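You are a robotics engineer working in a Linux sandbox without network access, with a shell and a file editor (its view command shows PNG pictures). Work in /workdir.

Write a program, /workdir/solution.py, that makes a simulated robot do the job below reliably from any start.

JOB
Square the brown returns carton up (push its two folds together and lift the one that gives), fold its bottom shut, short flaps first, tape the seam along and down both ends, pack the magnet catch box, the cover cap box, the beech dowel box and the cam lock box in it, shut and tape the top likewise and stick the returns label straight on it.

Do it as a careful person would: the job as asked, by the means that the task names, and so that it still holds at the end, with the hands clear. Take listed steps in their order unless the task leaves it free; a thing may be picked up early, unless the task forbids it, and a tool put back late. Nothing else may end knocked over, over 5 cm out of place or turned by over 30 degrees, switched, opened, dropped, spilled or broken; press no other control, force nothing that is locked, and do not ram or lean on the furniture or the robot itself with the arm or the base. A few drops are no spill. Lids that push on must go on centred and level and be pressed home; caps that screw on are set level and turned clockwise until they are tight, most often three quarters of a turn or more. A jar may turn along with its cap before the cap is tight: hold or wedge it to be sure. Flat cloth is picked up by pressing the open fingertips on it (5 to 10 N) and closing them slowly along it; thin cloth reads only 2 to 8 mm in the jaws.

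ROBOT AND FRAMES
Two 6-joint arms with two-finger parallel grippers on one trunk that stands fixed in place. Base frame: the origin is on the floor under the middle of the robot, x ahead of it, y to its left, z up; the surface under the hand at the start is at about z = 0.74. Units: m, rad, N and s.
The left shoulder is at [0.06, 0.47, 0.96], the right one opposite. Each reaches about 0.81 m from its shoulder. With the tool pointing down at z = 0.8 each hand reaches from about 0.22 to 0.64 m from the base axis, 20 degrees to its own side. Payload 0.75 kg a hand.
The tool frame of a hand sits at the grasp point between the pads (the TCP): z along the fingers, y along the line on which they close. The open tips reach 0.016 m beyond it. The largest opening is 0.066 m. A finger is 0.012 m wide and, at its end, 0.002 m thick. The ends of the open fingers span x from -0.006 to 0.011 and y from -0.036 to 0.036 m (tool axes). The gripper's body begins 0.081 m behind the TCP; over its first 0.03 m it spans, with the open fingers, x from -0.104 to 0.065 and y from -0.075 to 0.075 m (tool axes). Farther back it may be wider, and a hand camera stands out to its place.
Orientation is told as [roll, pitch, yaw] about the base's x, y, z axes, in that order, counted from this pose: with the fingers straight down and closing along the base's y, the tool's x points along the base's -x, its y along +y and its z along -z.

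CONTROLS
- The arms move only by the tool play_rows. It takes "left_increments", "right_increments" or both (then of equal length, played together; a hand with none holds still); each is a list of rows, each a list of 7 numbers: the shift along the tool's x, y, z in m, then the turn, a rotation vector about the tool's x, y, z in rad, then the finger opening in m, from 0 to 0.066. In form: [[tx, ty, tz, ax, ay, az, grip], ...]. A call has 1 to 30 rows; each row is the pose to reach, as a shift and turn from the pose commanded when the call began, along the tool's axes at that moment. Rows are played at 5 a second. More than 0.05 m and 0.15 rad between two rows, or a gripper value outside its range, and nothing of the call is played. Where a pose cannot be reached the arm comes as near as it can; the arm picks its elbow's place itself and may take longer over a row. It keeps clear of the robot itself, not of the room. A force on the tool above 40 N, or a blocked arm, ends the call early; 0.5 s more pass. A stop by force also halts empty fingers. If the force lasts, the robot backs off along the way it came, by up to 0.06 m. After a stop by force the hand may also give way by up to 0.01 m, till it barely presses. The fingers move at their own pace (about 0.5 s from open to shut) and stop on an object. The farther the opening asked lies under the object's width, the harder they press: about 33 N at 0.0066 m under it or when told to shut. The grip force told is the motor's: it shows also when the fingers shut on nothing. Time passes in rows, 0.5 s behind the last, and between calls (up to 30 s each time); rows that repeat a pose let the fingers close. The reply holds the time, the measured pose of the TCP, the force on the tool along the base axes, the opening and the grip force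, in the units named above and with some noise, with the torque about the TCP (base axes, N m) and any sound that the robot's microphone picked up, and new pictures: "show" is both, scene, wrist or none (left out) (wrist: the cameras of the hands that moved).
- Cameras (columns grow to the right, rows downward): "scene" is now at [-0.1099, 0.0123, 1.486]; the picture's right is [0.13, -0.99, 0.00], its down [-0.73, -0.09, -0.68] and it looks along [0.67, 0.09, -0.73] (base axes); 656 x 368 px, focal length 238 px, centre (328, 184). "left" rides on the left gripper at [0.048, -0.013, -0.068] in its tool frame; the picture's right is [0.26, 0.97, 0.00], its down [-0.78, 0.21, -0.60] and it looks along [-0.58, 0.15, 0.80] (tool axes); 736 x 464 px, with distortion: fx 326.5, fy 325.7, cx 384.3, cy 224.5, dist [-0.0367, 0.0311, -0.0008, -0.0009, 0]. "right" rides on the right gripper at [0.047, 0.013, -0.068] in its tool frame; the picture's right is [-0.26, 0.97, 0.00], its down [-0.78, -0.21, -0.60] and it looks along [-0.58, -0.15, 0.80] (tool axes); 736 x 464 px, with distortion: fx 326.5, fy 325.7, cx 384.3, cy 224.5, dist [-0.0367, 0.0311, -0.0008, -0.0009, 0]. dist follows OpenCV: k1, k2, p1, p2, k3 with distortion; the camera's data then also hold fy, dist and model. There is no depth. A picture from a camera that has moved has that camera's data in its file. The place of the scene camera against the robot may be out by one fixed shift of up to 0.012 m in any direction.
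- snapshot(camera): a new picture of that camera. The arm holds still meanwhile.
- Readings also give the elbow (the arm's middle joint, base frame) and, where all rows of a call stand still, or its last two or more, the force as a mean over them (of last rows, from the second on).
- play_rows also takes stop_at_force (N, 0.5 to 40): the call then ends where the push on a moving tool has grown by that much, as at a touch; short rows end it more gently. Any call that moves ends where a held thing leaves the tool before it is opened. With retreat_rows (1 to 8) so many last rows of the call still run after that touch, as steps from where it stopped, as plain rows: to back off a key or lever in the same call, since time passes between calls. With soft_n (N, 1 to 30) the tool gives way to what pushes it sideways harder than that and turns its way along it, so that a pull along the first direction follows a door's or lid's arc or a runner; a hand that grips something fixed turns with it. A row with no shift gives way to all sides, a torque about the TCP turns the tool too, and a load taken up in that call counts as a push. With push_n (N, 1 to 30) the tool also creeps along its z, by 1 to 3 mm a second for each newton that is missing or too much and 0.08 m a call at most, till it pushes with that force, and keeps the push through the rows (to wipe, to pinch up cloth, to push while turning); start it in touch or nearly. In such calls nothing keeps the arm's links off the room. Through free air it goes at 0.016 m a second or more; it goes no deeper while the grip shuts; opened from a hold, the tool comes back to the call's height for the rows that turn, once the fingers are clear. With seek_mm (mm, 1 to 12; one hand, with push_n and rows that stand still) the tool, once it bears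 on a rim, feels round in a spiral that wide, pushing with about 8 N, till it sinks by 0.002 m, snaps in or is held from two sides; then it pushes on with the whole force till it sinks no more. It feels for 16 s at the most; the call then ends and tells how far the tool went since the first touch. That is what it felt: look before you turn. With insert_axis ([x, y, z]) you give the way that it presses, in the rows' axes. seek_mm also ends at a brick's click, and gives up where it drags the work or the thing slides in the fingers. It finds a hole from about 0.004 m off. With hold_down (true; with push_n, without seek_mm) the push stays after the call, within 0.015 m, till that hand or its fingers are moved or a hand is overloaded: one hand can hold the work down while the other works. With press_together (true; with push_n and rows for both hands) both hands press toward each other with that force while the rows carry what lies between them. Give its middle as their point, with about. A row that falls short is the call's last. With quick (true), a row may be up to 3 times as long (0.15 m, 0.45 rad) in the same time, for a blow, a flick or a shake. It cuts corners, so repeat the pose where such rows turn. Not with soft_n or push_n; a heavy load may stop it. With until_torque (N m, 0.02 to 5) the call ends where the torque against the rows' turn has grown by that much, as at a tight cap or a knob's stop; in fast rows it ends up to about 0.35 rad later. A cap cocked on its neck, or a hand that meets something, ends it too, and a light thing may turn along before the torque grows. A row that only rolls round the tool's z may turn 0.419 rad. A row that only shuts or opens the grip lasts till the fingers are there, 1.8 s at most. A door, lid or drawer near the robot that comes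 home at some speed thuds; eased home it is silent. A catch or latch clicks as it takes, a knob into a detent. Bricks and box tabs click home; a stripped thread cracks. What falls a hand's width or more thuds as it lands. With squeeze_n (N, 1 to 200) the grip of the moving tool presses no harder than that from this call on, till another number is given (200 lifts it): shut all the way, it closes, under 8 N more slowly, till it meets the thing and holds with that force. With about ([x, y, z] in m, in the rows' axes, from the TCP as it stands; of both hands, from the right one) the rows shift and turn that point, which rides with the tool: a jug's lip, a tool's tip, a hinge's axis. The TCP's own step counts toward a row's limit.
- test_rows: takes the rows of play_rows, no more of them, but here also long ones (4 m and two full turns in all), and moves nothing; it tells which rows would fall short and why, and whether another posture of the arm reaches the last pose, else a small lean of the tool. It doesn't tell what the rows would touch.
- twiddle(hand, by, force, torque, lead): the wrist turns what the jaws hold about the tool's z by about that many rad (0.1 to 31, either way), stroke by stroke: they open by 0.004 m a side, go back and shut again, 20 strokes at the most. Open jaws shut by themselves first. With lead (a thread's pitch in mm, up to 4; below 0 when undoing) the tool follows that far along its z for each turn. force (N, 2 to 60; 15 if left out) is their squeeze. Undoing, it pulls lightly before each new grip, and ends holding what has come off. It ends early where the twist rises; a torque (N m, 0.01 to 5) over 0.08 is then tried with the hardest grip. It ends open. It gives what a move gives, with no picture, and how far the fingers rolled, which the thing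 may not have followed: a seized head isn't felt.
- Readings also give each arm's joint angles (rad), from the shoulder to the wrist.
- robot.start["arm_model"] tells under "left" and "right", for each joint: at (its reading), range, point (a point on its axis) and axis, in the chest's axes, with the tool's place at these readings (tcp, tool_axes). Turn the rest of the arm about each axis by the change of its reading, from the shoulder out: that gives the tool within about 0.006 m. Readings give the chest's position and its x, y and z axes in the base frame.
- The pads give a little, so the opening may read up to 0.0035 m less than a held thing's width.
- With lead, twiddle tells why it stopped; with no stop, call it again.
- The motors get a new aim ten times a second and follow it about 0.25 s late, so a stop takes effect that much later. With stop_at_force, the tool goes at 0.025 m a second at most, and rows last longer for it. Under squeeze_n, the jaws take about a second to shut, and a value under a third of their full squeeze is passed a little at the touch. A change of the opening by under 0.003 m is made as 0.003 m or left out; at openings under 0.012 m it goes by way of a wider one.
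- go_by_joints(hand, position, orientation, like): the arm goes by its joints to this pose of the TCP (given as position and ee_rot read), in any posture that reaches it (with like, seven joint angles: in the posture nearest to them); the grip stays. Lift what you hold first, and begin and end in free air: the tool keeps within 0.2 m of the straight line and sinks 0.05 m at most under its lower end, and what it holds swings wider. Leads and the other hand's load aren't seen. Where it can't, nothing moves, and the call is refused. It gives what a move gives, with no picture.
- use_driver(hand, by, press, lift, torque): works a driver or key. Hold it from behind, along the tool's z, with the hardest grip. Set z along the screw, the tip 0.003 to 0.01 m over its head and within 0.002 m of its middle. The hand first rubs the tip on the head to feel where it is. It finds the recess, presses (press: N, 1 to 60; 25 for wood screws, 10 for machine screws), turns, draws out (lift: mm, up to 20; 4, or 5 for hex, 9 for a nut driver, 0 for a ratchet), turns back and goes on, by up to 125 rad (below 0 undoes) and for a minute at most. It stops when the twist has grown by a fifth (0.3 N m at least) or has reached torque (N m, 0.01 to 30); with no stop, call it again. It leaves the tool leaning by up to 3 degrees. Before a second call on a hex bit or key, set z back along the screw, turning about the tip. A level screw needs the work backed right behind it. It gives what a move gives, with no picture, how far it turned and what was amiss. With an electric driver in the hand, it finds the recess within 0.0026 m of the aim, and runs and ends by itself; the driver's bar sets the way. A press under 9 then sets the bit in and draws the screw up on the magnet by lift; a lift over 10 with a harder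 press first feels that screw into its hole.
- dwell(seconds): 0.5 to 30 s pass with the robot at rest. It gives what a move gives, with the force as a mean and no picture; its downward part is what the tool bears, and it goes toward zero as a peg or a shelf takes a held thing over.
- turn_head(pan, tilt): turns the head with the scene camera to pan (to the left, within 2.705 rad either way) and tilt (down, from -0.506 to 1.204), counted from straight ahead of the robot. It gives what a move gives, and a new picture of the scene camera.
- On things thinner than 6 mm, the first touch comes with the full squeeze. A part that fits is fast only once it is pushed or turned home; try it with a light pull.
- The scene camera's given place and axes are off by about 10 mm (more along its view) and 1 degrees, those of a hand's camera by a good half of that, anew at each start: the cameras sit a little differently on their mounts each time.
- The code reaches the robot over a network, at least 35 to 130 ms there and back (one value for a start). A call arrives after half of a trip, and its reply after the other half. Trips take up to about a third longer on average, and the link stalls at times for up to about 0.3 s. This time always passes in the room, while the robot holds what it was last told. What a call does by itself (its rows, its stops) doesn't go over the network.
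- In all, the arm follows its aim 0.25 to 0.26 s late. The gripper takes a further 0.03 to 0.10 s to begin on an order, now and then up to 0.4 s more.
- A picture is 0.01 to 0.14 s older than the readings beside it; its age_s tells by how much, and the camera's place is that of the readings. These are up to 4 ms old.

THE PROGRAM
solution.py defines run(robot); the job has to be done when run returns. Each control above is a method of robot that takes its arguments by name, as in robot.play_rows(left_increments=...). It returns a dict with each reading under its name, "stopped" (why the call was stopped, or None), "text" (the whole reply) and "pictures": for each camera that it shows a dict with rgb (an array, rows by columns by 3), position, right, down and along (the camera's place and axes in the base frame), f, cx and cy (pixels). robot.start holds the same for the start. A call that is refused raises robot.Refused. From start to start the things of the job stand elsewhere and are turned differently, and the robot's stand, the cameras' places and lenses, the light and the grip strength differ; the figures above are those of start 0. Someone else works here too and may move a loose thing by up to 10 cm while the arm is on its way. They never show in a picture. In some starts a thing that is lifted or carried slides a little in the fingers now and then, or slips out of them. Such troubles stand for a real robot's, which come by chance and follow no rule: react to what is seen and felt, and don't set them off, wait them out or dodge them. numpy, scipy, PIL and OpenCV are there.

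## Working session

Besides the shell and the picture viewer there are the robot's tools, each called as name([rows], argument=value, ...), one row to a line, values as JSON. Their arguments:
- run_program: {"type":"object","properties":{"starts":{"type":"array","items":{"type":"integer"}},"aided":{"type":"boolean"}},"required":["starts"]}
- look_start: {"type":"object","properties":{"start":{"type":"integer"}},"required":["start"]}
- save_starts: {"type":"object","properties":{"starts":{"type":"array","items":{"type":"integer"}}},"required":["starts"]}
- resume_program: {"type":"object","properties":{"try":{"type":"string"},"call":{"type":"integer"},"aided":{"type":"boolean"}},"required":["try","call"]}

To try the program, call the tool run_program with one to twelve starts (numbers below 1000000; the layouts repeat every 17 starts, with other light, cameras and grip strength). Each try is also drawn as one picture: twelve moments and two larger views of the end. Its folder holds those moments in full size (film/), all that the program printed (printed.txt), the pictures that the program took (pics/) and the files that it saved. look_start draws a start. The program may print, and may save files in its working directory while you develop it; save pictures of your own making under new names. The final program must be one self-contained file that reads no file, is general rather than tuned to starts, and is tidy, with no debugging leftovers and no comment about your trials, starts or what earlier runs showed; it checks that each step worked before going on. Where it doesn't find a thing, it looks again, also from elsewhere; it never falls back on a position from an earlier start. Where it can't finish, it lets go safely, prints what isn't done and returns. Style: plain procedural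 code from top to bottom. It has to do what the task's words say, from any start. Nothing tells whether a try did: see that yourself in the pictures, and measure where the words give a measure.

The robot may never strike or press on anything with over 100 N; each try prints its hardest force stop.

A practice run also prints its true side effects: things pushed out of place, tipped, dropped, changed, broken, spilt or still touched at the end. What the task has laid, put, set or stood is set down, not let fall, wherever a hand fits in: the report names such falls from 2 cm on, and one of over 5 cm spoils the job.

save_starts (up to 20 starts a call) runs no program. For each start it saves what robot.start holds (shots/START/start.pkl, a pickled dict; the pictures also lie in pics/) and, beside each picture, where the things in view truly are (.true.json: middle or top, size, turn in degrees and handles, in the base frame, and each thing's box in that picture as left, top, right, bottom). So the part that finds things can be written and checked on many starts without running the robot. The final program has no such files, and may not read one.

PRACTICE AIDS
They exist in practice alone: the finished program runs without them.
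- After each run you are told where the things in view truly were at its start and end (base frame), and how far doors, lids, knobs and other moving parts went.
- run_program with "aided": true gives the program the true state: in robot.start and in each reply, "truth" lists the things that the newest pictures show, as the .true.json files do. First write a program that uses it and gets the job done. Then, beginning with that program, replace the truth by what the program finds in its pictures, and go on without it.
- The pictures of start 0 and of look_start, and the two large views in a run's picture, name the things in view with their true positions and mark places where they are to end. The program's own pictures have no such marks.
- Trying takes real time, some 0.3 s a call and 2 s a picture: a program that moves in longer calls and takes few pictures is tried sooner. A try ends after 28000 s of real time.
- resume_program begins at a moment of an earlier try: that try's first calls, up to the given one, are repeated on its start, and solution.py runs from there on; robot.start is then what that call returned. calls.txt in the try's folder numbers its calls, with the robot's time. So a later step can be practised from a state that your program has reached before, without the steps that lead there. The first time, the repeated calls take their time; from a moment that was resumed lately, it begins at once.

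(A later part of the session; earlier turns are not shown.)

```bash
cd /workdir; cat src/j_job.py
```

```text
# ---------------------------------------------------------------- places for the work

TURNING, SEALING, PACKING = on_table(0.385, -0.06, 100), on_table(0.38, -0.05, 135), on_table(0.365, -0.01, 133)


def footing(roll):
    """The test that the carton stands clear of other things, and well back from the table's edge."""
    points = carton_points(roll)
    return lambda stand: min(room_for(points, [stand]), (stand[0, 3] - JOB.edge - 0.065) / 0.025)


def turning_test(first_roll, last_roll):
    return lambda stand: plan_turn(stand, first_roll, stand, last_roll)[0]


def sliding_test(roll, other=None):
    """The test that the carton can be slid to another stand, or else swivelled a little."""
    return lambda stand: plan_slide(stand, either(other, stand @ spin(Z, 12)), roll)[0]


def taping_tests(roll):
    return [footing(roll)] + [lambda stand, plan=plan: plan(rim(stand, roll))[0] for plan in (plan_end_hold, plan_side_hold, plan_taping)]


def sealing_tests(roll):
    return taping_tests(roll) + [lambda stand: plan_short_folds(rim(stand, roll))[0],
                                 lambda stand: plan_long_folds(rim(stand, roll), -30 * (roll == UPRIGHT))[0]]


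def homecoming_test():
    """The test that the packed carton leaves room for the board to go back to its place."""
    points, home = carton_points(UPRIGHT), board_blocks(pose(-JOB.board_moved) @ JOB.board)
    return lambda stand: distance(put(stand, points), home) / 0.015 + 0.7


def labelling_tests():
    return [footing(UPRIGHT), homecoming_test(), lambda stand: max(labelling_merit(roll, stand) for roll in (90, -90))]


def packing_tests():
    """With its flaps spread the carton is awkward to swivel, so it is packed at about the heading at which it is shut."""
    return ([lambda stand: (32 - abs(wrap(yaw_of(stand) - yaw_of(SEALING)))) / 20,
             footing(UPRIGHT), lambda stand: plan_spreading(rim(stand, UPRIGHT))[0]]
            + [lambda stand, slot=slot: plan_packing(stand, slot)[0] for slot in SLOTS[len(JOB.packed):]]
            + [lambda stand, name=name: plan_picking(name, stand)[0] for name in BOX_INKS if name not in JOB.packed]
            + [lambda stand, side=side: plan_closing_up(stand, side)[0] for side in (1, -1)])


def ways_aside(view, most):
    """The lists of up to so many pushes by which the board can be moved to the left, onto free table, and back again."""
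    eye, found = view.camera[:3, 3], []
    for way in board_ways():
        for length in (0.07, 0.055, 0.035) * int(way[1] > 0.4):
            push = length * way
            ahead = put(board_edge(push), corners((0.21, -0.1, 0), (0.2 + length, 0.1, 0), 12)[::12])
            free = (sample(hue(view), project(view, ahead)) < 0.2) | (first_hit(eye, ahead - eye, robot_blocks()[1:]) < 1)
            if free.mean() > 0.85 and ahead[:, 0].min() > JOB.edge and plan_board_shove(push)[0] > 0.05:
                imagine_board(push)
                back = plan_board_shove(-push)[0] > 0.1
                further = ways_aside(view, most - 1) if back and most > 1 else []
                imagine_board(-push)
                if back or np.linalg.norm(JOB.board_moved + push) < 0.04 and most > 1:
                    found += [[push, *rest] for rest in [[], *further]]
                    break
    return sorted(found, key=len)


def place_for(preferred, tests, what):
    """The best place for the carton. The board is pushed aside for a while if that makes a poor place a good deal better."""
    score, place = best_place(preferred, tests)
    wanted, best = 0.28 - 2.5 * np.linalg.norm(JOB.board_moved), (score, [])
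    for pushes in ways_aside(find_board(), 2) if score < wanted else []:
        if best[0] < 0.4 - 0.1 * len(pushes):
            imagine_board(sum(pushes))
            better = best_place(preferred, tests)[0]
            imagine_board(-sum(pushes))
            log("   PLACE", what, "%.2f" % score, "aside", *(fmt(push[:2], 1000, 0) for push in pushes), "%.2f" % better)  #D
            best = max(best, (better - 0.1 * len(pushes), pushes), key=lambda each: each[0])
    if best[1]:
        for push in best[1]:
            shove_board(push)
        score, place = best_place(preferred, tests)
    log("   PLACE", what, "%.2f" % score, "" if place is None else "(%.3f %.3f %.0f)" % (*place[:2, 3], yaw_of(place)))  #D
    if place is None:
        raise Trouble(f"there is no room to {what}")
    return place


def bring_nearer(goal):
    """Slides the carton to a place, or part of the way. Gives whether there was a way to do so."""
    direct = plan_slide(JOB.stand, goal, JOB.roll)[0]
    if direct < 0.1:
        legs = [lambda stand: plan_slide(JOB.stand, stand, JOB.roll)[0], sliding_test(JOB.roll, goal)]
        score, halfway = best_place(blend(JOB.stand, goal, 0.5), [footing(JOB.roll)] + legs)
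        if score > max(direct, 0):
            goal = halfway
        elif direct <= 0:
            return shove_carton(goal)
    slide_carton(goal)
    return True


def make_ready(preferred, tests, what, enough=0.15):
    """Brings the carton to where it passes the tests, unless it does so where it stands."""
    for _ in range(5):
        score = min(test(JOB.stand) for test in tests)
        log("   ready", what, "%.2f" % score)  #D
        if score > enough:
            return
        goal = place_for(preferred, tests, what)
        if (score > 0 and min(test(goal) for test in tests) < score + 0.1) or not bring_nearer(goal):
            return


# ---------------------------------------------------------------- the job

def look_round():
    """Finds all the things, so as to keep clear of them."""
    find_board()
    survey_boxes(list(BOX_INKS), JOB.board[:3, 3])
    park(LEFT)
    find_label()
    find_gun()
    JOB.gun_home = JOB.gun
    park(RIGHT)


def make_room():
    """Makes sure, while the table is still clear, that there will be a place to pack the carton."""
    JOB.skew, JOB.flaps = 0.0, np.zeros((2, 4))
    place_for(PACKING, packing_tests(), "pack the carton")


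def put_board_back():
    for _ in range(6):
        if np.linalg.norm(JOB.board_moved) < 0.018:
            return
        find_board()
        pushes = [-part * (way @ JOB.board_moved) * way for way in board_ways() if way @ JOB.board_moved < -0.01 for part in (1, 0.5)]
        shove_board(max(pushes, key=lambda push: np.linalg.norm(push) * min(plan_board_shove(push)[0], 0.1)))
    raise Trouble("the board does not go back to its place")


def clear_folds():
    """Finds the carton if it lies flat, and draws it to where there is room for the fingers at its folds."""
    for enough in (0.15, 0.05, 0.02, 0.02, -math.inf):
        JOB.flat = flat = see_flat()
        if flat is None or plan_breaking(flat)[0] > enough:
            return
        tests = [lambda goal: room_for(FLAT_POINTS, [goal]) + 0.15,
                 lambda goal: room_for(FLAT_POINTS, [blend(flat, goal, part) for part in (0.33, 0.67)]) + 0.6,
                 lambda goal: plan_breaking(goal)[0], lambda goal: plan_dragging(flat, goal)[0]]
        goal = place_for(flat, tests, "get at the carton's folds")
        if not np.allclose(goal, flat):
            drag_flat(flat, goal)


def square_up():
    clear_folds()
    flat = JOB.flat
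    if flat is not None:
        JOB.skew, JOB.flaps = 0.0, np.zeros((2, 4))
        JOB.blocks.pop("carton", None)
        tests = [footing(LYING), lambda stand: plan_opening(flat, stand @ spin(Z, -90))[0], turning_test(LYING, UPSIDE_DOWN)]
        goal = place_for(blend(flat @ spin(Z, 90), TURNING, 0.7), tests, "open the carton") @ spin(Z, -90)
        note_carton(flat @ spin(Z, 90), LYING)
        del JOB.blocks["carton"]
        open_past_square(break_open(flat), goal, SQUARING)
        JOB.flat = None
        park(LEFT, RIGHT)
    see_carton(others=[(LYING, skew) for skew in (-20, -40, -60)])
    if abs(JOB.skew) > 8:
        raise Trouble("the carton does not stay square")


def turn_over(roll, *later_tests):
    """Gives the carton a quarter turn, to a place that suits what comes later."""
    first = JOB.roll
    if first != roll % 360:
        make_ready(TURNING, [footing(first), turning_test(first, roll)], "turn the carton")
        tests = [footing(roll), lambda goal: plan_turn(JOB.stand, first, goal, roll)[0], *later_tests]
        turn_carton(place_for(TURNING, tests, "turn the carton"), roll)


def turn_upside_down():
    turn_over(UPSIDE_DOWN, sliding_test(UPSIDE_DOWN))


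def fold_shut():
    """The long flaps do not go down unless the short ones have stayed level."""
    tests = sealing_tests(JOB.roll) + ([homecoming_test()] if JOB.packed else [])
    for _ in range(3):
        make_ready(SEALING, tests, "shut the carton")
        if upper_flaps()[LONG].max() < 20:
            fold_short_flaps()
        fold_long_flaps()
        if upper_flaps()[LONG].min() > 30:
            return
    raise Trouble("the long flaps do not fold down")


def tape_shut():
    make_ready(SEALING, taping_tests(JOB.roll)[1:], "tape the carton")
    tape_seam()


def turn_on_side():
    turn_over(270, turning_test(270, 360), sliding_test(UPRIGHT))


def turn_upright():
    turn_over(360, sliding_test(UPRIGHT))


def open_top():
    make_ready(PACKING, packing_tests(), "pack the carton")
    spread_long_flaps()
    if upper_flaps()[LONG].max() > -15:
        raise Trouble("the long flaps do not stay spread")


def pack_boxes():
    survey_boxes([name for name in BOX_INKS if name not in JOB.packed], JOB.board[:3, 3])
    for name in BOX_INKS:
        if name not in JOB.packed:
            slot = SLOTS[len(JOB.packed)]
            if min(plan_picking(name, JOB.stand)[0], plan_packing(JOB.stand, slot)[0]) <= 0:
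                make_ready(PACKING, packing_tests(), "pack the carton")
            pack_box(name, slot)


def close_up_boxes():
    """Pushes the boxes together amid the carton, so that the short flaps can swing down past them.

    Each push is measured, and corrects the next one from that end. The first goes farthest, as it moves only two boxes.
    """
    farther, side = {1: 0.0, -1: 0.0}, 1
    see_carton()
    for count in range(6):
        if plan_closing_up(JOB.stand, side, farther[side])[0] <= 0:
            make_ready(PACKING, packing_tests(), "pack the carton")
        push_boxes(side, farther[side])
        see_carton()
        view = look()
        gaps = {end: room_to_close_up(view, end) for end in farther}
        if count and abs(gaps[1] - gaps[-1]) < 0.0032 and max(gaps.values()) < 0.0016:
            return
        farther[side] = np.clip(farther[side] + gaps[side] + (0.0005 if count else 0.002), -0.006, 0.006)
        side = max(gaps, key=gaps.get) if count else -1


def stick_label():
    if not JOB.label_laid:
        if not RIGHT.holds:
            find_label()
            make_ready(SEALING, labelling_tests(), "label the carton", 0.02)
            take_label()
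        lay_label()


STEPS = [(calibrate, "finding the carton"), (look_round, "finding the other things"),
         (make_room, "making room"), (square_up, "squaring the carton up"),
         (turn_upside_down, "turning it upside down"), (fold_shut, "folding the bottom shut"),
         (tape_shut, "taping the bottom"), (tidy_gun, "laying the tape gun down"),
         (turn_on_side, "turning it on its side"), (turn_upright, "turning it upright"),
         (open_top, "opening the top"), (pack_boxes, "packing the boxes"), (close_up_boxes, "pushing the boxes together"),
         (fold_shut, "folding the top shut"), (tape_shut, "taping the top"), (tidy_gun, "putting the tape gun back"),
         (stick_label, "sticking the label on"),
         (press_label, "pressing the label down"), (put_board_back, "putting the board back")]


def back_off():
    """Draws the hands back from whatever they touch, puts a box or the gun back, and parks the arms."""
    for arm in ARMS:
        relax(arm)
        if arm.holds != "label" and arm.width < 0.01:
            empty_hand(arm)
    with suppress(Trouble):
        glide(*((arm, [arm.goal] * 2) for arm in ARMS))
    for arm in ARMS:
        with suppress(Trouble):
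            move(arm, raised(arm.goal @ shift(z=-0.02), 0.01), raised(arm.goal @ shift(z=-0.04), 0.05), speed=0.05)
    for arm, put_back in ((LEFT, put_box_back), (RIGHT, put_gun_back)):
        for rise in (0.05, 0.08, 0.0):
            try:
                if arm.holds not in (None, "label"):
                    put_back()
                park(arm)
                break
            except Lost:
                empty_hand(arm)
            except Trouble:
                with suppress(Trouble):
                    move(arm, raised(arm.goal, rise), speed=0.05) if rise else go_by_joints(arm, best_posture(arm, [parked(arm)])[1])
        if arm.holds not in (None, "label"):
            raise Trouble(f"the {arm.holds} cannot be set down")


def persist(step):
    """Tries a step up to four times, each time from parked arms and with a new look at the carton."""
    JOB.dead_ends = []
    for tries_left in (3, 2, 1, 0):
        try:
            if tries_left < 3 and "carton" in JOB.blocks:
                see_carton(12)
            return step()
        except Trouble as why:
            log("   TROUBLE", why)  #D
            back_off()
            if not tries_left:
                raise


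def run(robot):
    steps = list(STEPS)
    try:
        begin(robot)
        while steps:
            persist(steps[0][0])
            steps.pop(0)
    except Trouble as why:
        print(f"Stopped, as {why}. Not done: {', '.join(what for _, what in steps)}.")
        with suppress(Trouble):
            if RIGHT.holds == "label":
                put_label_back()
            park(LEFT, RIGHT)
            put_board_back()
```

```bash
cd /workdir; ls runs | grep ^092; cat dev/ends.py; ls runs/092_start161 runs/092_start161/film | head -80; cat dev/tp
```

```text
092_start141
092_start155
092_start161
092_start168
092_start170
092_start173
092_start177
092_start179
092_start180
092_start181
092_start183
092_start186
"""ends.py RUN: crops of the carton in the last film picture of each start"""
import sys,glob,cv2,numpy as np
ims=[]
for d in sorted(glob.glob('/workdir/runs/%s_start*'%sys.argv[1])):
    f=sorted(glob.glob(d+'/film/*.png'))[-1]
    im=cv2.imread(f)
    h,w=im.shape[:2]
    c=im[int(h*.28):int(h*.72),int(w*.33):int(w*.67)]
    c=cv2.resize(c,(426,310),interpolation=cv2.INTER_CUBIC)
    cv2.putText(c,d.split('start')[-1],(4,18),0,0.6,(0,255,255),2)
    ims.append(c)
while len(ims)%3: ims.append(ims[0]*0)
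cv2.imwrite('/workdir/dev/v.png',np.vstack([np.hstack(ims[k:k+3]) for k in range(0,len(ims),3)]))
print(h,w)
runs/092_start161:
calls.txt
ck_calibrate.pkl
ck_close_up_boxes.pkl
ck_end.pkl
ck_fold_shut.pkl
ck_fold_shut2.pkl
ck_look_round.pkl
ck_make_room.pkl
ck_open_top.pkl
ck_pack_boxes.pkl
ck_press_label.pkl
ck_put_board_back.pkl
ck_square_up.pkl
ck_stick_label.pkl
ck_tape_shut.pkl
ck_tape_shut2.pkl
ck_tidy_gun.pkl
ck_tidy_gun2.pkl
ck_turn_on_side.pkl
ck_turn_upright.pkl
ck_turn_upside_down.pkl
film
film.png
log.txt
pics
printed.txt
rows.pkl
solution.py
v001s_.pkl
v002s_calibrate.pkl
v003l_calibrate.pkl
v004l_calibrate.pkl
v005l_calibrate.pkl
v006l_calibrate.pkl
v007l_calibrate.pkl
v008l_calibrate.pkl
v009l_calibrate.pkl
v010l_calibrate.pkl
v011l_calibrate.pkl
v012r_calibrate.pkl
v013r_calibrate.pkl
v014r_calibrate.pkl
v015r_calibrate.pkl
v016r_calibrate.pkl
v017r_calibrate.pkl
v018r_calibrate.pkl
v019r_calibrate.pkl
v020r_calibrate.pkl
v021r_calibrate.pkl
v022s_calibrate.pkl
v023s_look_round.pkl
v024l_look_round.pkl
v025l_look_round.pkl
v026l_look_round.pkl
v027s_look_round.pkl
v028r_look_round.pkl
v029s_look_round.pkl
v030r_look_round.pkl
v031s_make_room.pkl
v032s_make_room.pkl
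v033s_make_room.pkl
v034l_make_room.pkl
v035l_make_room.pkl
v036l_make_room.pkl
v037s_make_room.pkl
v038s_make_room.pkl
v039l_make_room.pkl
v040l_make_room.pkl
v041l_make_room.pkl
v042s_square_up.pkl
v043s_square_up.pkl
v044r_c.pkl
v045s_b.pkl
v046s_b.pkl
v047s_b.pkl
v048s_b.pkl
v049s_b.pkl
v050s_b.pkl
v051s_phi35.pkl
#!/bin/bash
# dev/tp RUN START N [lines]: taping log of the N-th tape_shut
n=tape_shut; [ $3 = 2 ] && n=tape_shut2
awk -v N=$n '/^== /{on=($2==N)} on' runs/$1_start$2/log.txt | grep -E "^  R|  cut|TROUBLE|in hand|taping|!!" | sed 's/!! None//; s/heard: //' | head -${4:-14} | cut -c1-90
```

```bash
cd /workdir; cat src/g_tape.py
```

```text
# ---------------------------------------------------------------- taping

# The gun's frame lies amid its roller, with x along the handle toward the nose and y toward the blade and the roll.
ROLLER = 0.012
GUN_PARTS = [((-0.165, -0.012, -0.029), (0.012, 0.118, 0.029)), ((-0.298, 0.022, -0.029), (-0.165, 0.049, 0.02))]
GUN_MASS, GUN_MIDDLE, GUN_HANDLE = 0.24, vec(-0.1, 0.05, 0), vec(-0.182, 0.0354, 0)
GUN_ROLL = vec(-0.1074, 0.0624, 0)
GUN_BODIES = cylinder(GUN_ROLL, 0.054, 0.027), rounded_box((-0.298, 0.024, -0.019), (-0.165, 0.0468, 0.019), 0.008)
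GUN_GRIP = fingers(GUN_HANDLE + (0.007, 0, -0.006), 0, -2.5, 180)
GUN_NOSE = skin((-0.06, -0.012, -0.029), (0.012, 0.04, 0.029), 0.02)
ON_END, ON_TOP, TAPE_START, TAPE_STOP = END + ROLLER, TOP + ROLLER, -0.041, -0.046

# The roller's place along and above the seam, and how far the nose is swung forward from straight down.
GUN_WAY = [(-0.145, 0.04, 20), (-0.14, TAPE_START, 40), (-ON_END, TAPE_START, 40), (-ON_END, 0, 40), (-0.11, 0.02, 22),
           (-0.045, ON_TOP, 12), (0, ON_TOP, -10), (0.07, ON_TOP, -10), (0.095, ON_TOP, -42), (0.13, ON_TOP, -57),
           (ON_END, TAPE_STOP, -57), (ON_END, TAPE_STOP, -30), (0.143, -0.035, -28), (0.143, 0.04, -15)]


def spot_gun(view, centre, half):
    """Likely poses of the gun, to a centimetre, by its red hub and handle and its orange roll."""
    red, green, blue = np.moveaxis(np.log(cv2.GaussianBlur(view.rgb, (0, 0), 0.7) + 12), -1, 0)
    scarlet, orange = (red - green > 0.4) & (green - blue < 0.25), (red - blue > 0.6) & (green - blue > 0.25)
    parts = [(scarlet, lambda u, v: np.hypot(u, v) < 0.028), (orange, lambda u, v: abs(np.hypot(u, v) - 0.046) < 0.006),
             (scarlet, lambda u, v: within((0.055, 0.009))(u + 0.125, v + 0.027))]
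    found = spot(view, parts, centre, half, TABLE + 0.052, 0.004, range(-180, 180, 4), 2)
    log("    gun spot", [round(float(f[0]), 2) for f in found])  #D
    return [raised(roll, -0.023) @ pose(-GUN_ROLL) for score, roll in found if score > 0.68]


def fit_gun(view, gun, sizes, reach):
    """Fits the outlines of the gun's roll and handle. Gives the share that fits, and the gun's pose."""
    image, handle = warmth(view), gun @ pose(GUN_HANDLE)
    for search in (reach, reach / 3):
        segments = [each for body in GUN_BODIES for each in silhouette(view, handle, body - GUN_HANDLE)]
        handle, share = fit_rigid(view, image, handle, segments, sizes, search, 15)
    log("    gun", fmt(twist_of(inverse(gun @ pose(GUN_HANDLE)) @ handle), 1000), "%.2f" % share)  #D
    return share, handle @ pose(-GUN_HANDLE)


def sight_gun(view, gun, least=0.55):
    """The pose of the gun as it lies on the table, or None."""
    share, gun = fit_gun(view, gun, (0.01, 0.01, 0.002, 0.003, 0.003, 0.08), 0.01)
    return gun if share > least else None


def gun_at(x, z, nose, top=None, hold=None):
    """The tool's pose with the roller at a place over the seam, and the gun's nose swung forward from straight down."""
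    top, hold = (rim(), JOB.hold) if top is None else (top, hold)
    return top @ pose((x, 0, z), np.column_stack([-Z, -X, Y])) @ spin(Z, -nose) @ hold


def plan_taping(top, hold=GUN_GRIP):
    way, gun = [gun_at(*each, top, hold) for each in GUN_WAY], inverse(hold)
    score, posture = merit(RIGHT, way, obstacles("carton", "gun"), load=(GUN_MASS, put(gun, GUN_MIDDLE)))
    rooms = [distance(np.concatenate([put(T @ gun, part) for T in way[:3] + way[-4:]]), things("carton", "gun"))
             for part in (GUN_BODIES[0], GUN_NOSE)]
    return min(score, rooms[0] / 0.01, (rooms[1] - 0.004) / 0.02), posture


def plan_end_hold(top):
    """The left hand's open fingers on both long flaps, at the end where the tape stops."""
    return best_plan(LEFT, [[top @ fingers((0.085, 0, z), 180, 6, roll) for z in (0.075, 0.004)]
                            for roll in (180, 170, 190, 162, 198)], obstacles("carton"))


def plan_side_hold(top):
    """The left hand's fingers on the far long flap, out of the gun's way."""
    return best_plan(LEFT, [[top @ fingers((0.05, -0.057, z), heading, 27, 180) for z in (0.045, 0.005)]
                            for heading in (110, 100, 120)], obstacles("carton"))


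def hold_down(plan_for, force):
    LEFT.grip = OPEN
    for _ in range(3):
        score, plan, posture = plan_for(rim())
        if score <= 0:
            raise Trouble("the left arm finds no way to hold the carton down")
        swing(LEFT, plan[0], posture)
        if see_carton() < 0.006:
            break
    move(LEFT, plan[1], speed=0.04)
    move(LEFT, *[plan[1]] * 3, push=-force * Z)


def let_up():
    move(LEFT, *[LEFT.goal] * 2, push=0 * Z)
    move(LEFT, raised(LEFT.goal, 0.04), speed=0.05)


def plan_gun_grip(gun, hold=GUN_GRIP):
    """The way down to the handle. The wrist cannot roll quite half round, which a slight cant makes up for."""
    grips = [gun @ pose(GUN_HANDLE) @ spin(X, cant) @ spin(Z, twist) @ pose(-GUN_HANDLE) @ hold
             for twist in (0, 2, -2, 4, -4, 8, -8, 14, -14) for cant in (0, 2, -2, 3.5, -3.5)]
    for grip in grips:
        room, posture = best_posture(RIGHT, [raised(grip, z) for z in (0.06, 0.03, 0)])
        if room > 0.04:
            return grip, posture
    raise Trouble("the right arm finds no way to the tape gun's place")


def carry_gun(hold):
    """Notes the tool's pose in the frame of the gun that it holds."""
    JOB.hold, gun = hold, inverse(hold)
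    RIGHT.holds, RIGHT.point, RIGHT.load = "gun", gun[:3, 3], (GUN_MASS, put(gun, GUN_MIDDLE))
    RIGHT.held = put(gun, np.concatenate([corners(low, high, 3) for low, high in GUN_PARTS]))


def note_gun(gun):
    JOB.gun, JOB.blocks["gun"] = gun, [block(gun, low - 0.07 * Z, high) for low, high in GUN_PARTS]


def find_gun():
    note_gun(find(RIGHT, "tape gun", spot_gun, sight_gun, GUN_MIDDLE - 0.04 * X, JOB.gun))


def see_gun_in_hand(pivots=(0, 7, -7, 14, 21, 29, 38, 48)):
    """Finds how the gun has settled between the fingers, and gives whether it is seen well.

    It may slide, pivot, or pry them apart, but hardly twists.
    """
    view = look(RIGHT)
    tool = view.camera @ inverse(eye_in_tool(RIGHT))
    if not 0.017 < RIGHT.width < 0.028:
        raise Lost("the tape gun is not between the fingers")
    found, handle = [], tool @ inverse(JOB.hold) @ pose(GUN_HANDLE)
    for pivot, pry in [(pivot, pry) for pivot in pivots for pry in (0, 7, -7)]:
        guess = handle @ spin(Y, pivot) @ spin(Z, pry) @ pose(-GUN_HANDLE)
        found.append(fit_gun(view, guess, (0.004, 0.0006, 0.002, 0.0004, 0.06, 0.04), 0.007))
        if found[0][0] > 0.48:
            break
    share, gun = max(found, key=lambda each: each[0] + 0.04 * (each is found[0]))
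    log("   in hand %.2f" % share, len(found), fmt(twist_of(inverse(tool @ inverse(GUN_GRIP) @ pose(GUN_HANDLE)) @ gun @ pose(GUN_HANDLE)), 1000, 0), "w%.1f" % (1000 * RIGHT.width))  #D
    if share > (0.2 if len(pivots) > 1 else 0.3):
        JOB.gun_width = RIGHT.width
        carry_gun(inverse(gun) @ tool)
    return share > 0.3


def behind(grip, gun):
    """A little farther back along the handle, where the fingers come down and go up clear of the roll."""
    return pose(-0.01 * gun[:3, 0]) @ grip


def lift_gun():
    RIGHT.grip = 0.05
    for _ in range(3):
        (grip, posture), expected = plan_gun_grip(JOB.gun), JOB.gun
        swing(RIGHT, raised(behind(grip, expected), 0.06), posture)
        gun = sight_gun(look(RIGHT), expected, 0.45)
        if gun is None:
            raise Lost("the tape gun is no longer where it was seen")
        note_gun(gun)
        if abs(wrap(yaw_of(gun) - yaw_of(expected))) < 1.5:
            break
    grip = gun @ inverse(expected) @ grip
    move(RIGHT, raised(behind(grip, gun), 0.06), behind(grip, gun), speed=0.05)
    move(RIGHT, grip, speed=0.025)
    settle(RIGHT)
    set_grip(RIGHT, 0.0, squeeze_n=200)
    del JOB.blocks["gun"]
    JOB.gun_width = RIGHT.width
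    carry_gun(GUN_GRIP)
    move(RIGHT, raised(RIGHT.goal, 0.06), speed=0.03)


def put_gun_back():
    see_gun_in_hand()
    grip, posture = plan_gun_grip(JOB.gun_home, JOB.hold)
    gun = grip @ inverse(JOB.hold)
    swing(RIGHT, raised(grip, 0.06), posture)
    move(RIGHT, raised(grip, 0.03), grip, speed=0.04)
    empty_hand(RIGHT)
    move(RIGHT, grip)
    set_grip(RIGHT, 0.036)
    move(RIGHT, behind(grip, gun), speed=0.03)
    RIGHT.grip = 0.05
    move(RIGHT, raised(behind(grip, gun), 0.07))
    note_gun(shift(*gun[:2, 3], JOB.gun_home[2, 3]) @ spin(Z, yaw_of(gun)))
    park(RIGHT)


def bring_gun():
    """Brings the gun to the first end of the seam. Where it slips, or turns far in the fingers, it is taken anew."""
    def held_well():
        seen = see_gun_in_hand()
        turned = math.degrees(np.linalg.norm(twist_of(inverse(GUN_GRIP) @ JOB.hold)[3:]))
        log("   taping %.2f turned %.0f" % (plan_taping(rim(), JOB.hold)[0], turned))  #D
        return seen and turned < 8 + 3 * attempt and plan_taping(rim(), JOB.hold)[0] > 0

    for attempt in range(6):
        try:
            lift_gun()
            if held_well():
                swing(RIGHT, gun_at(*GUN_WAY[0]), plan_taping(rim(), JOB.hold)[1])
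                if held_well():
                    return move(RIGHT, gun_at(*GUN_WAY[0]), gun_at(*GUN_WAY[1]), speed=0.06)
            put_gun_back()
        except Lost as why:
            log("   LOST", why)  #D
            empty_hand(RIGHT)
            find_gun()
    raise Trouble("the tape gun cannot be brought to the seam")


def wrist_torque():
    """The torque with which the right wrist's last joint is held back. It tells how hard the roller presses."""
    return STIFFNESS[5] * (postures_as_read(RIGHT, RIGHT.sent) - RIGHT.q)[5]


def roll_to(x, z, nose, press, ahead, slack):
    """Rolls on to a place, pressing on the carton, and pulling the harder the more the roller trails.

    Gives how far off that place the roller ends.
    """
    tape, top = JOB.tape, rim()
    goal = vec(x, 0, z) + tape.offset
    for _ in range(5):
        push = top[:3, :3] @ (press + tape.pull * ahead + tape.aside * Y)
        try:
            move(RIGHT, gun_at(goal[0], goal[2], nose), push=push, speed=0.04)
        except Trouble as why:
            tape.stops += 1
            if tape.stops > 2 or isinstance(why, Lost):
                raise
        off = put(inverse(top) @ RIGHT.pose, RIGHT.point) - goal
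        log("  R", fmt((goal - tape.offset)[::2], 1000, 0), "o", fmt(tape.offset[::2], 1000, 0), "off", fmt(off, 1000, 0), "p%.1f a%.1f" % (tape.pull, tape.aside), "w%.1f" % (RIGHT.width * 1000), "T%.2f" % wrist_torque(), JOB.heard.count("rip"))  #D
        if tape.anchored and "snap" in JOB.heard:
            raise Trouble("the tape is cut too early")
        if RIGHT.width > 0.026:
            break
        tape.pull = np.clip(tape.pull - 300 * (off @ ahead), -2, 8)
        tape.aside = np.clip(tape.aside - 250 * off[1], -5, 5)
        if off @ ahead > -slack:
            return off
    raise Trouble("the tape gun is stuck")


def tape_runs():
    """Whether the tape has been heard to come off the roll, and not to part since."""
    return "rip" in JOB.heard.rpartition("snap")[2]


def anchor_tape():
    """Dabs the tape's end on the first end wall, harder each time, until it is heard to come off the roll."""
    tape = JOB.tape
    tape.offset[0] = -0.003
    for _ in range(9):
        tape.pull = 0.0
        roll_to(-ON_END - 0.006 - max(0, tape.offset[0] - 0.008), TAPE_START, 40, 0 * X, -Z, 0.004)
        JOB.heard = ""
        for z in (TAPE_START, TAPE_START + 0.006):
            roll_to(-ON_END, z, 40, 3.5 * X, Z, 1.0)
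            if tape_runs():
                JOB.heard, tape.anchored = "rip", True
                return
        if wrist_torque() > 0.75 or tape.offset[0] > 0.024:
            break
        tape.offset[0] += np.clip(0.02 * (0.6 - wrist_torque()), 0.002, 0.007)
    raise Trouble("the tape does not stick to the carton")


def tape_up_the_end():
    """Rolls up the wall with an even press. Where no tape is heard to run, it rolls over it again more firmly."""
    tape = JOB.tape
    for torque in (0.5, 0.58, 0.65):
        for z in (-0.028, -0.016, -0.004):
            tape.pull = 1.0
            roll_to(-ON_END, z, 40, 3.5 * X, Z, 1.0)
            tape.offset[0] += np.clip(0.015 * (torque - wrist_torque()), -0.003, 0.003)
        if JOB.heard.count("rip") > 1:
            return


def mind_gun_seat():
    """Looks at the gun anew where pressing has turned it, which shows in the fingers' opening."""
    peek("seat", RIGHT)  #D
    if abs(RIGHT.width - JOB.gun_width) > 0.0005:
        see_gun_in_hand(pivots=[0])
        JOB.tape.offset[2] = 0.0


def roll_along_top(x, nose, force):
    """Rolls on along the top, and learns its height on the way."""
    JOB.tape.offset[2] += 0.7 * roll_to(x, ON_TOP, nose, -force * Z, X, 0.008)[2]


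def tape_onto_top():
    """Rolls round the first edge, rising until the wrist feels that the roller is clear of it, and comes down on the seam."""
    tape = JOB.tape
    tape.offset[0] += roll_to(-ON_END, -0.002, 40, 3.5 * X, Z, 0.003)[0] - 0.003
    roll_to(0.002 - ON_END, 0.010, 32, 3 * X, Z, 0.003)
    roll_to(0.008 - ON_END, ON_TOP + 0.006, 22, 2 * X, Z, 0.002)
    for _ in range(5):
        tape.pull = 1.0
        if roll_to(-0.1, ON_TOP + 0.008, 15, 0 * Z, X, 1.0)[0] > -0.002 and wrist_torque() < 0.13:
            break
        tape.offset[2] += 0.005
    tape.pull = 2.0
    roll_to(-0.097, ON_TOP + 0.008, 15, 0 * Z, X, 0.005)
    mind_gun_seat()
    for x in (-0.094, -0.072, -0.05):
        roll_along_top(x, 12, 5)


def tape_along_and_down():
    """The roller goes round the second edge without pressing, which would tip the carton."""
    tape = JOB.tape
    tape.pull, tape.offset = 0.5, np.zeros(3)
    roll_along_top(-0.04, -10, 3)
    mind_gun_seat()
    for x in (-0.02, 0.01, 0.04, 0.07):
        roll_along_top(x, -10, 6)
        if x > 0 and see_carton() > 0.025:
            raise Trouble("the tape gun drags the carton along")
    mind_gun_seat()
    for x, nose, force in ((0.092, -20, 5), (0.098, -42, 4), (0.105, -48, 3)):
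        roll_to(x, ON_TOP, nose, -force * Z, X, 0.008)
    tape.offset = np.zeros(3)
    roll_to(0.117, ON_TOP + 0.002, -55, 0 * Z, X, 0.004)
    roll_to(ON_END + 0.009, ON_TOP, -57, 0 * Z, X, 0.004)
    tape.pull = 0.3
    roll_to(ON_END + 0.009, 0.0, -57, 0 * Z, -Z, 0.004)
    roll_to(ON_END + 0.007, -0.012, -57, 0 * Z, -Z, 0.004)
    for z in (-0.012, -0.024, -0.036, TAPE_STOP):
        tape.anchored = z > TAPE_STOP
        tape.offset[0] += 0.7 * roll_to(ON_END, z, -57, -3.2 * X, -Z, 0.006)[0]


def cut_tape():
    """Swings the blade into the tape and takes the gun away. If the tape still hangs on, a pull over the blade parts it."""
    for nose in (-50, -44, -38, -32, -26):
        move(RIGHT, gun_at(ON_END + JOB.tape.offset[0], TAPE_STOP, nose), speed=0.04)
        log("  cut", nose, "w%.1f" % (RIGHT.width * 1000), "T%.2f" % wrist_torque())  #D
        if "snap" in JOB.heard:
            break
    for stop in np.r_[np.linspace((ON_END + 0.02, TAPE_STOP, nose), GUN_WAY[-2], 3), np.linspace(*GUN_WAY[-2:], 4)[1:]]:
        move(RIGHT, gun_at(*stop), push=0 * Z, speed=0.06)
    for _ in range(3):
        if tape_runs():
            move(RIGHT, raised(RIGHT.goal, 0.03), speed=0.06)
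    if tape_runs():
        raise Trouble("the tape is not cut")


def tape_seam():
    """Holds the long flaps shut, and runs the tape up one end, along the seam and down the other end."""
    JOB.tape, JOB.heard = SimpleNamespace(offset=np.zeros(3), pull=0.0, aside=0.0, stops=0, anchored=False), ""
    sprung = upper_flaps().copy()
    hold_down(plan_end_hold, 10)
    upper_flaps()[:] = 90
    try:
        see_carton()
        bring_gun()
        anchor_tape()
        tape_up_the_end()
    except Trouble:
        upper_flaps()[:] = sprung
        raise
    tape_onto_top()
    let_up()
    move(LEFT, shift(0.04, 0.1, 0.05) @ LEFT.goal)
    hold_down(plan_side_hold, 14)
    tape_along_and_down()
    peek("b")  #D
    cut_tape()
    let_up()


def tidy_gun():
    """Lays the gun down, or takes it up first if it has got out of place."""
    park(LEFT)
    if not RIGHT.holds:
        find_gun()
        if np.abs(put(JOB.gun, GUN_PARTS[1]) - put(JOB.gun_home, GUN_PARTS[1])).max() > 0.025:
            lift_gun()
    if RIGHT.holds:
        put_gun_back()
    park(RIGHT)
    see_carton()
```

```bash
cd /workdir; awk '/^== /{on=($2=="tape_shut2")} on' runs/092_start161/log.txt | grep -vE "gun \[|gun  |    gun|carton fit" | cut -c1-120 | head -90; ls runs/092_start161/film
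```

```text
== tape_shut2 call 634 t=1109 real 1692
   ready tape the carton 0.52
    635 l p[0.327 -0.012 0.922] e[3.4 2.8 3.7] r[-0.1 0.1 1.0] f[-7 12 -2] w65.7 q[1.1 0.7 1.0 -0.1 1.4 -2.6]
    636 l p[0.323 -0.013 0.920] e[0.3 1.2 1.6] r[0.3 0.1 -0.2] f[-6 12 -2] w65.7 q[1.1 0.7 1.0 -0.1 1.4 -2.6]
  v145s_tape_shut2 t=1117 K[0.378 -0.075 0.792] x[-0.74 0.67 -0.00] z[-0.00 -0.00 1.00] phi=88.1 bb=90 bt=52 ft=53 lb=90
    carton r0 (0.386 -0.072 137.7) skew -2.0 flaps [51 51 87 90] share 0.94 ERR [8.1 3.3] -0.4 skew -1.9
    638 l p[0.324 -0.018 0.857] e[0.3 -2.6 10.3] r[-1.1 -0.7 0.1] f[0 -2 11] w65.4 q[1.1 0.7 1.1 -0.1 1.2 -2.6]
    639 l p[0.324 -0.017 0.848] e[0.3 -1.8 0.5] r[-0.4 -0.5 0.1] f[-3 2 23] w65.1 q[1.1 0.7 1.1 -0.1 1.2 -2.6]
  v146s_tape_shut2 t=1120 K[0.378 -0.075 0.792] x[-0.74 0.67 -0.00] z[-0.00 -0.00 1.00] phi=88.1 bb=90 bt=89 ft=90 lb=90
    carton r0 (0.386 -0.073 137.7) skew -1.9 flaps [90 90 90 90] share 0.92 ERR [8.5 2.9] -0.3 skew -1.9
    641 r p[0.390 -0.618 0.826] e[-0.4 -1.5 1.5] r[-0.2 -0.4 0.1] f[-5 2 2] w50.5 q[-0.4 0.3 2.0 -0.0 0.9 2.7]
  v147r_tape_shut2 t=1127 
    643 r p[0.389 -0.618 0.825] e[-0.3 -2.5 2.0] r[-0.3 -0.2 -0.1] f[4 -1 1] w50.5 q[-0.4 0.3 2.0 -0.1 0.9 2.7]
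  v148r_tape_shut2 t=1128 
    645 r p[0.379 -0.619 0.765] e[0.4 -2.7 1.7] r[-0.3 -0.2 -0.4] f[2 -1 3] w50.5 q[-0.4 0.4 2.1 -0.1 0.7 2.7]
    646 r p[0.389 -0.617 0.764] e[0.0 -1.1 0.8] r[-0.1 -0.2 0.2] f[-8 2 2] w50.5 q[-0.4 0.4 2.0 -0.1 0.8 2.7]
    647 r p[0.390 -0.616 0.763] e[1.3 -0.0 0.3] r[-0.1 0.1 0.0] f[-7 1 2] w21.7 q[-0.4 0.4 2.0 -0.1 0.8 2.7]
    648 r p[0.392 -0.616 0.804] e[2.8 -0.6 -19.4] r[-0.2 -0.5 -0.2] f[3 -0 -0] w0.0 q[-0.4 0.3 2.0 -0.0 0.9 2.7]
    !! stopped in row 7 (right hand): the held thing left the tool; the commanded pose is now the measured one stopped i
   LOST stopped in row 7 (right hand): the held thing left the tool; the commanded pose is now the measured one
  v149s_tape_shut2 t=1135 K[0.378 -0.075 0.792] x[-0.74 0.67 -0.00] z[-0.00 -0.00 1.00] phi=88.1 bb=90 bt=88 ft=90 lb=90
    650 r p[0.385 -0.581 0.961] e[0.6 1.2 -6.0] r[0.7 1.0 0.2] f[-8 2 -2] w66.0 q[-0.3 0.4 1.4 -0.0 1.9 -0.2]
  v150r_tape_shut2 t=1142 
    652 r p[0.386 -0.611 0.818] e[-3.1 0.5 -5.9] r[0.3 1.2 0.3] f[7 -2 -2] w49.9 q[-0.4 0.3 2.0 -0.0 0.9 2.7]
  v151r_tape_shut2 t=1149 
    654 r p[0.376 -0.611 0.757] e[-3.1 1.0 -5.8] r[0.4 0.9 -0.1] f[3 -1 3] w49.9 q[-0.4 0.4 2.1 -0.1 0.7 2.7]
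    655 r p[0.386 -0.612 0.759] e[-3.0 0.0 -4.4] r[0.1 0.7 -0.1] f[-8 2 2] w49.9 q[-0.4 0.4 2.0 -0.1 0.8 2.7]
    656 r p[0.386 -0.610 0.758] e[-2.9 1.2 -4.9] r[0.5 0.8 0.5] f[-3 0 -5] w49.9 q[-0.4 0.4 2.0 -0.1 0.8 2.7]
    657 r p[0.388 -0.612 0.760] e[-1.6 -0.2 -2.7] r[0.2 0.5 -0.0] f[-2 0 -4] w50.2 q[-0.4 0.4 2.0 -0.1 0.8 2.7]
    658 r p[0.390 -0.612 0.762] e[0.3 0.2 -0.9] r[-0.1 0.2 0.0] f[-1 0 -5] w49.9 q[-0.4 0.4 2.0 -0.1 0.8 2.7]
    659 r p[0.393 -0.613 0.764] e[2.9 -1.0 0.5] r[-0.5 -0.4 -0.1] f[-0 -1 -0] w21.7 q[-0.4 0.4 2.0 -0.1 0.7 2.7]
    660 r p[0.388 -0.609 0.818] e[-1.3 2.1 -4.9] r[0.4 0.6 0.3] f[-1 -0 -9] w21.7 q[-0.4 0.3 2.0 -0.0 0.9 2.7]
  v152r_tape_shut2 t=1158 
   in hand 0.64 1 [6 -2 2 -0 4 -20] w21.7
   taping 0.73 turned 1
    route 3 0.003 [0.034 0.036]
    662 r p[0.437 -0.624 0.912] e[-126.1 -379.8 -112.6] r[104.2 74.5 -113.4] f[-6 3 -4] w21.7 q[-0.3 0.1 2.0 -0.1 0.8 2.
    663 r p[0.517 -0.609 0.941] e[-51.2 -362.9 -86.0] r[62.1 65.1 -90.0] f[-6 1 -3] w21.7 q[-0.2 0.1 2.0 -0.4 0.5 2.1]
    664 r p[0.615 -0.472 1.012] e[41.6 -231.9 -21.3] r[42.9 47.5 -51.3] f[-10 -2 -2] w21.7 q[-0.0 0.1 2.0 -0.6 -0.1 1.9]
    665 r p[0.572 -0.231 1.096] e[1.4 -1.6 55.5] r[0.2 1.1 0.0] f[-8 -2 -4] w21.7 q[0.2 0.2 1.9 -0.9 -0.8 1.1]
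    666 r p[0.570 -0.229 1.037] e[-0.1 -0.0 -3.3] r[0.2 0.9 0.1] f[2 -0 0] w21.7 q[0.2 0.3 2.0 -0.8 -0.9 0.9]
  v153r_tape_shut2 t=1186 
   in hand 0.47 24 [4 -1 -0 -0 27 -17] w21.7
   taping 0.73 turned 2
    668 r p[0.597 -0.257 0.910] e[-2.1 2.1 -5.1] r[0.5 0.9 0.1] f[-8 -0 1] w21.7 q[0.1 0.7 1.9 -0.8 -1.1 1.1]
    669 r p[0.591 -0.251 0.904] e[-1.3 1.1 -10.7] r[0.2 1.5 0.3] f[7 1 -11] w21.7 q[0.2 0.7 1.9 -0.8 -1.1 1.1]
  R [-127 -41] o [-3 0] off [4 2 -8] p0.0 a0.0 w21.7 T-0.09 0
    670 r p[0.583 -0.241 0.901] e[-4.0 7.3 -14.0] r[0.3 2.1 1.1] f[6 2 -10] w21.7 q[0.2 0.7 1.9 -0.8 -1.1 1.1]
  R [-121 -41] o [-3 0] off [11 3 -10] p-2.0 a-0.6 w21.7 T-0.08 0
    671 r p[0.584 -0.241 0.912] e[-3.2 7.0 -9.2] r[1.3 2.4 1.0] f[7 0 -10] w21.7 q[0.2 0.6 1.9 -0.8 -1.1 1.1]
  R [-121 -35] o [-3 0] off [12 1 -3] p1.0 a-1.2 w21.7 T0.24 0
    672 r p[0.585 -0.243 0.913] e[-1.9 4.6 -2.0] r[0.6 0.9 0.6] f[-0 1 -1] w21.7 q[0.2 0.6 1.9 -0.7 -1.1 1.1]
  R [-127 -41] o [4 0] off [7 -0 1] p0.0 a-1.4 w21.7 T-0.15 0
    673 r p[0.583 -0.241 0.911] e[0.6 2.4 -4.6] r[1.2 1.7 0.0] f[9 -2 -8] w21.7 q[0.2 0.6 1.9 -0.7 -1.1 1.1]
    !! None heard: rip
  R [-121 -41] o [4 0] off [5 -2 0] p0.2 a-1.3 w21.7 T0.15 1
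    674 r p[0.582 -0.240 0.918] e[-0.3 2.9 -10.2] r[1.0 1.8 -0.0] f[10 -1 -12] w21.7 q[0.2 0.6 2.0 -0.7 -1.1 1.1]
  R [-121 -28] o [4 0] off [6 -1 -5] p1.0 a-0.9 w21.7 T0.48 1
    675 r p[0.582 -0.240 0.931] e[-0.2 2.8 -9.2] r[1.1 1.7 0.0] f[11 -2 -12] w21.7 q[0.2 0.6 2.0 -0.7 -1.1 1.1]
    !! None heard: rip
  R [-121 -16] o [4 0] off [6 -1 -4] p1.0 a-0.6 w21.7 T0.46 2
    676 r p[0.580 -0.240 0.943] e[-1.4 2.4 -9.3] r[0.8 1.6 0.1] f[11 -1 -11] w21.7 q[0.2 0.6 2.0 -0.8 -1.1 1.1]
    !! None heard: rip
  R [-121 -4] o [5 0] off [6 0 -5] p1.0 a-0.3 w21.7 T0.51 3
    677 r p[0.580 -0.240 0.948] e[-2.1 2.7 -6.3] r[1.3 1.8 0.2] f[9 -2 -12] w21.7 q[0.2 0.5 2.0 -0.8 -1.1 1.2]
  R [-121 -2] o [5 0] off [8 1 -1] p2.5 a-0.4 w21.7 T0.59 3
    678 r p[0.564 -0.228 0.981] e[0.2 -0.9 -4.0] r[2.1 2.3 -0.0] f[11 -1 -11] w21.7 q[0.2 0.4 2.0 -0.7 -1.0 1.1]
  R [-119 10] o [9 0] off [6 0 3] p2.7 a-0.6 w21.7 T0.25 3
    679 r p[0.544 -0.209 1.012] e[2.2 -3.0 -3.0] r[1.4 1.7 -0.3] f[13 -1 -8] w21.7 q[0.3 0.3 2.1 -0.7 -0.9 0.9]
  R [-113 20] o [9 0] off [2 1 1] p1.8 a-0.7 w21.7 T0.10 3
    680 r p[0.524 -0.191 1.027] e[6.2 -6.9 -0.9] r[-0.1 -0.1 -1.3] f[12 -2 -6] w21.7 q[0.4 0.2 2.1 -0.6 -0.9 0.7]
  R [-100 22] o [9 0] off [-10 -1 -1] p1.0 a-0.8 w21.7 T0.26 3
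    681 r p[0.517 -0.182 1.028] e[-0.4 1.9 -4.8] r[1.5 2.1 0.3] f[1 0 -8] w21.7 q[0.4 0.2 2.1 -0.6 -0.9 0.7]
  R [-100 22] o [9 5] off [9 0 -1] p1.0 a-0.6 w21.7 T-0.25 3
    682 r p[0.516 -0.180 1.028] e[0.4 2.3 -5.1] r[1.8 2.5 0.3] f[8 2 -7] w21.7 q[0.4 0.2 2.1 -0.6 -0.9 0.7]
  R [-97 22] o [9 5] off [10 -0 -1] p2.0 a-0.7 w21.7 T-0.26 3
  v154r_seat t=1204 
    684 r p[0.509 -0.176 1.026] e[2.1 -1.4 -3.5] r[0.7 1.3 -0.5] f[7 4 1] w21.7 q[0.4 0.2 2.1 -0.5 -0.9 0.6]
    !! None heard: rip
  R [-94 14] o [9 5] off [2 -0 -2] p-1.0 a-0.6 w21.7 T-0.76 4
    685 r p[0.495 -0.165 1.027] e[4.5 -5.2 -0.6] r[-0.1 0.2 -0.7] f[8 2 1] w21.7 q[0.5 0.2 2.2 -0.5 -0.8 0.5]
    !! None heard: rip
  R [-72 14] o [9 4] off [-7 1 -1] p-1.5 a-0.5 w21.7 T-0.70 5
    686 r p[0.475 -0.145 1.026] e[1.3 0.1 -1.8] r[0.9 1.6 -0.4] f[8 4 0] w21.7 q[0.6 0.2 2.2 -0.4 -0.8 0.5]
    !! None heard: rip
  R [-50 14] o [9 3] off [4 -0 1] p0.6 a-0.7 w21.7 T-0.60 6
    687 l p[0.326 -0.019 0.864] e[2.9 -4.3 16.4] r[-1.8 -1.3 0.1] f[-0 0 -3] w65.7 q[1.1 0.7 1.1 -0.1 1.2 -2.6]
    688 l p[0.329 -0.022 0.932] e[4.7 -5.9 44.6] r[-4.5 -2.9 0.0] f[-0 1 -5] w65.7 q[1.1 0.6 1.0 -0.1 1.3 -2.6]
    689 l p[0.364 0.080 0.977] e[0.4 -3.7 39.9] r[-4.8 -2.5 0.1] f[6 -9 1] w65.7 q[0.9 0.3 1.4 -0.1 1.3 -2.8]
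    690 l p[0.384 0.012 0.944] e[-4.7 8.9 56.1] r[-8.1 -31.3 -56.0] f[-3 3 1] w65.7 q[0.8 0.5 1.2 0.3 1.2 0.8]
00_0s.png
01_307s.png
02_700s.png
03_937s.png
04_1004s.png
05_1109s.png
06_1283s.png
07_1507s.png
08_1601s.png
09_1627s.png
10_1781s.png
11_1842s.png
```

```bash
cd /workdir; python3 dev/ends.py 092
```

```text
400 640
```

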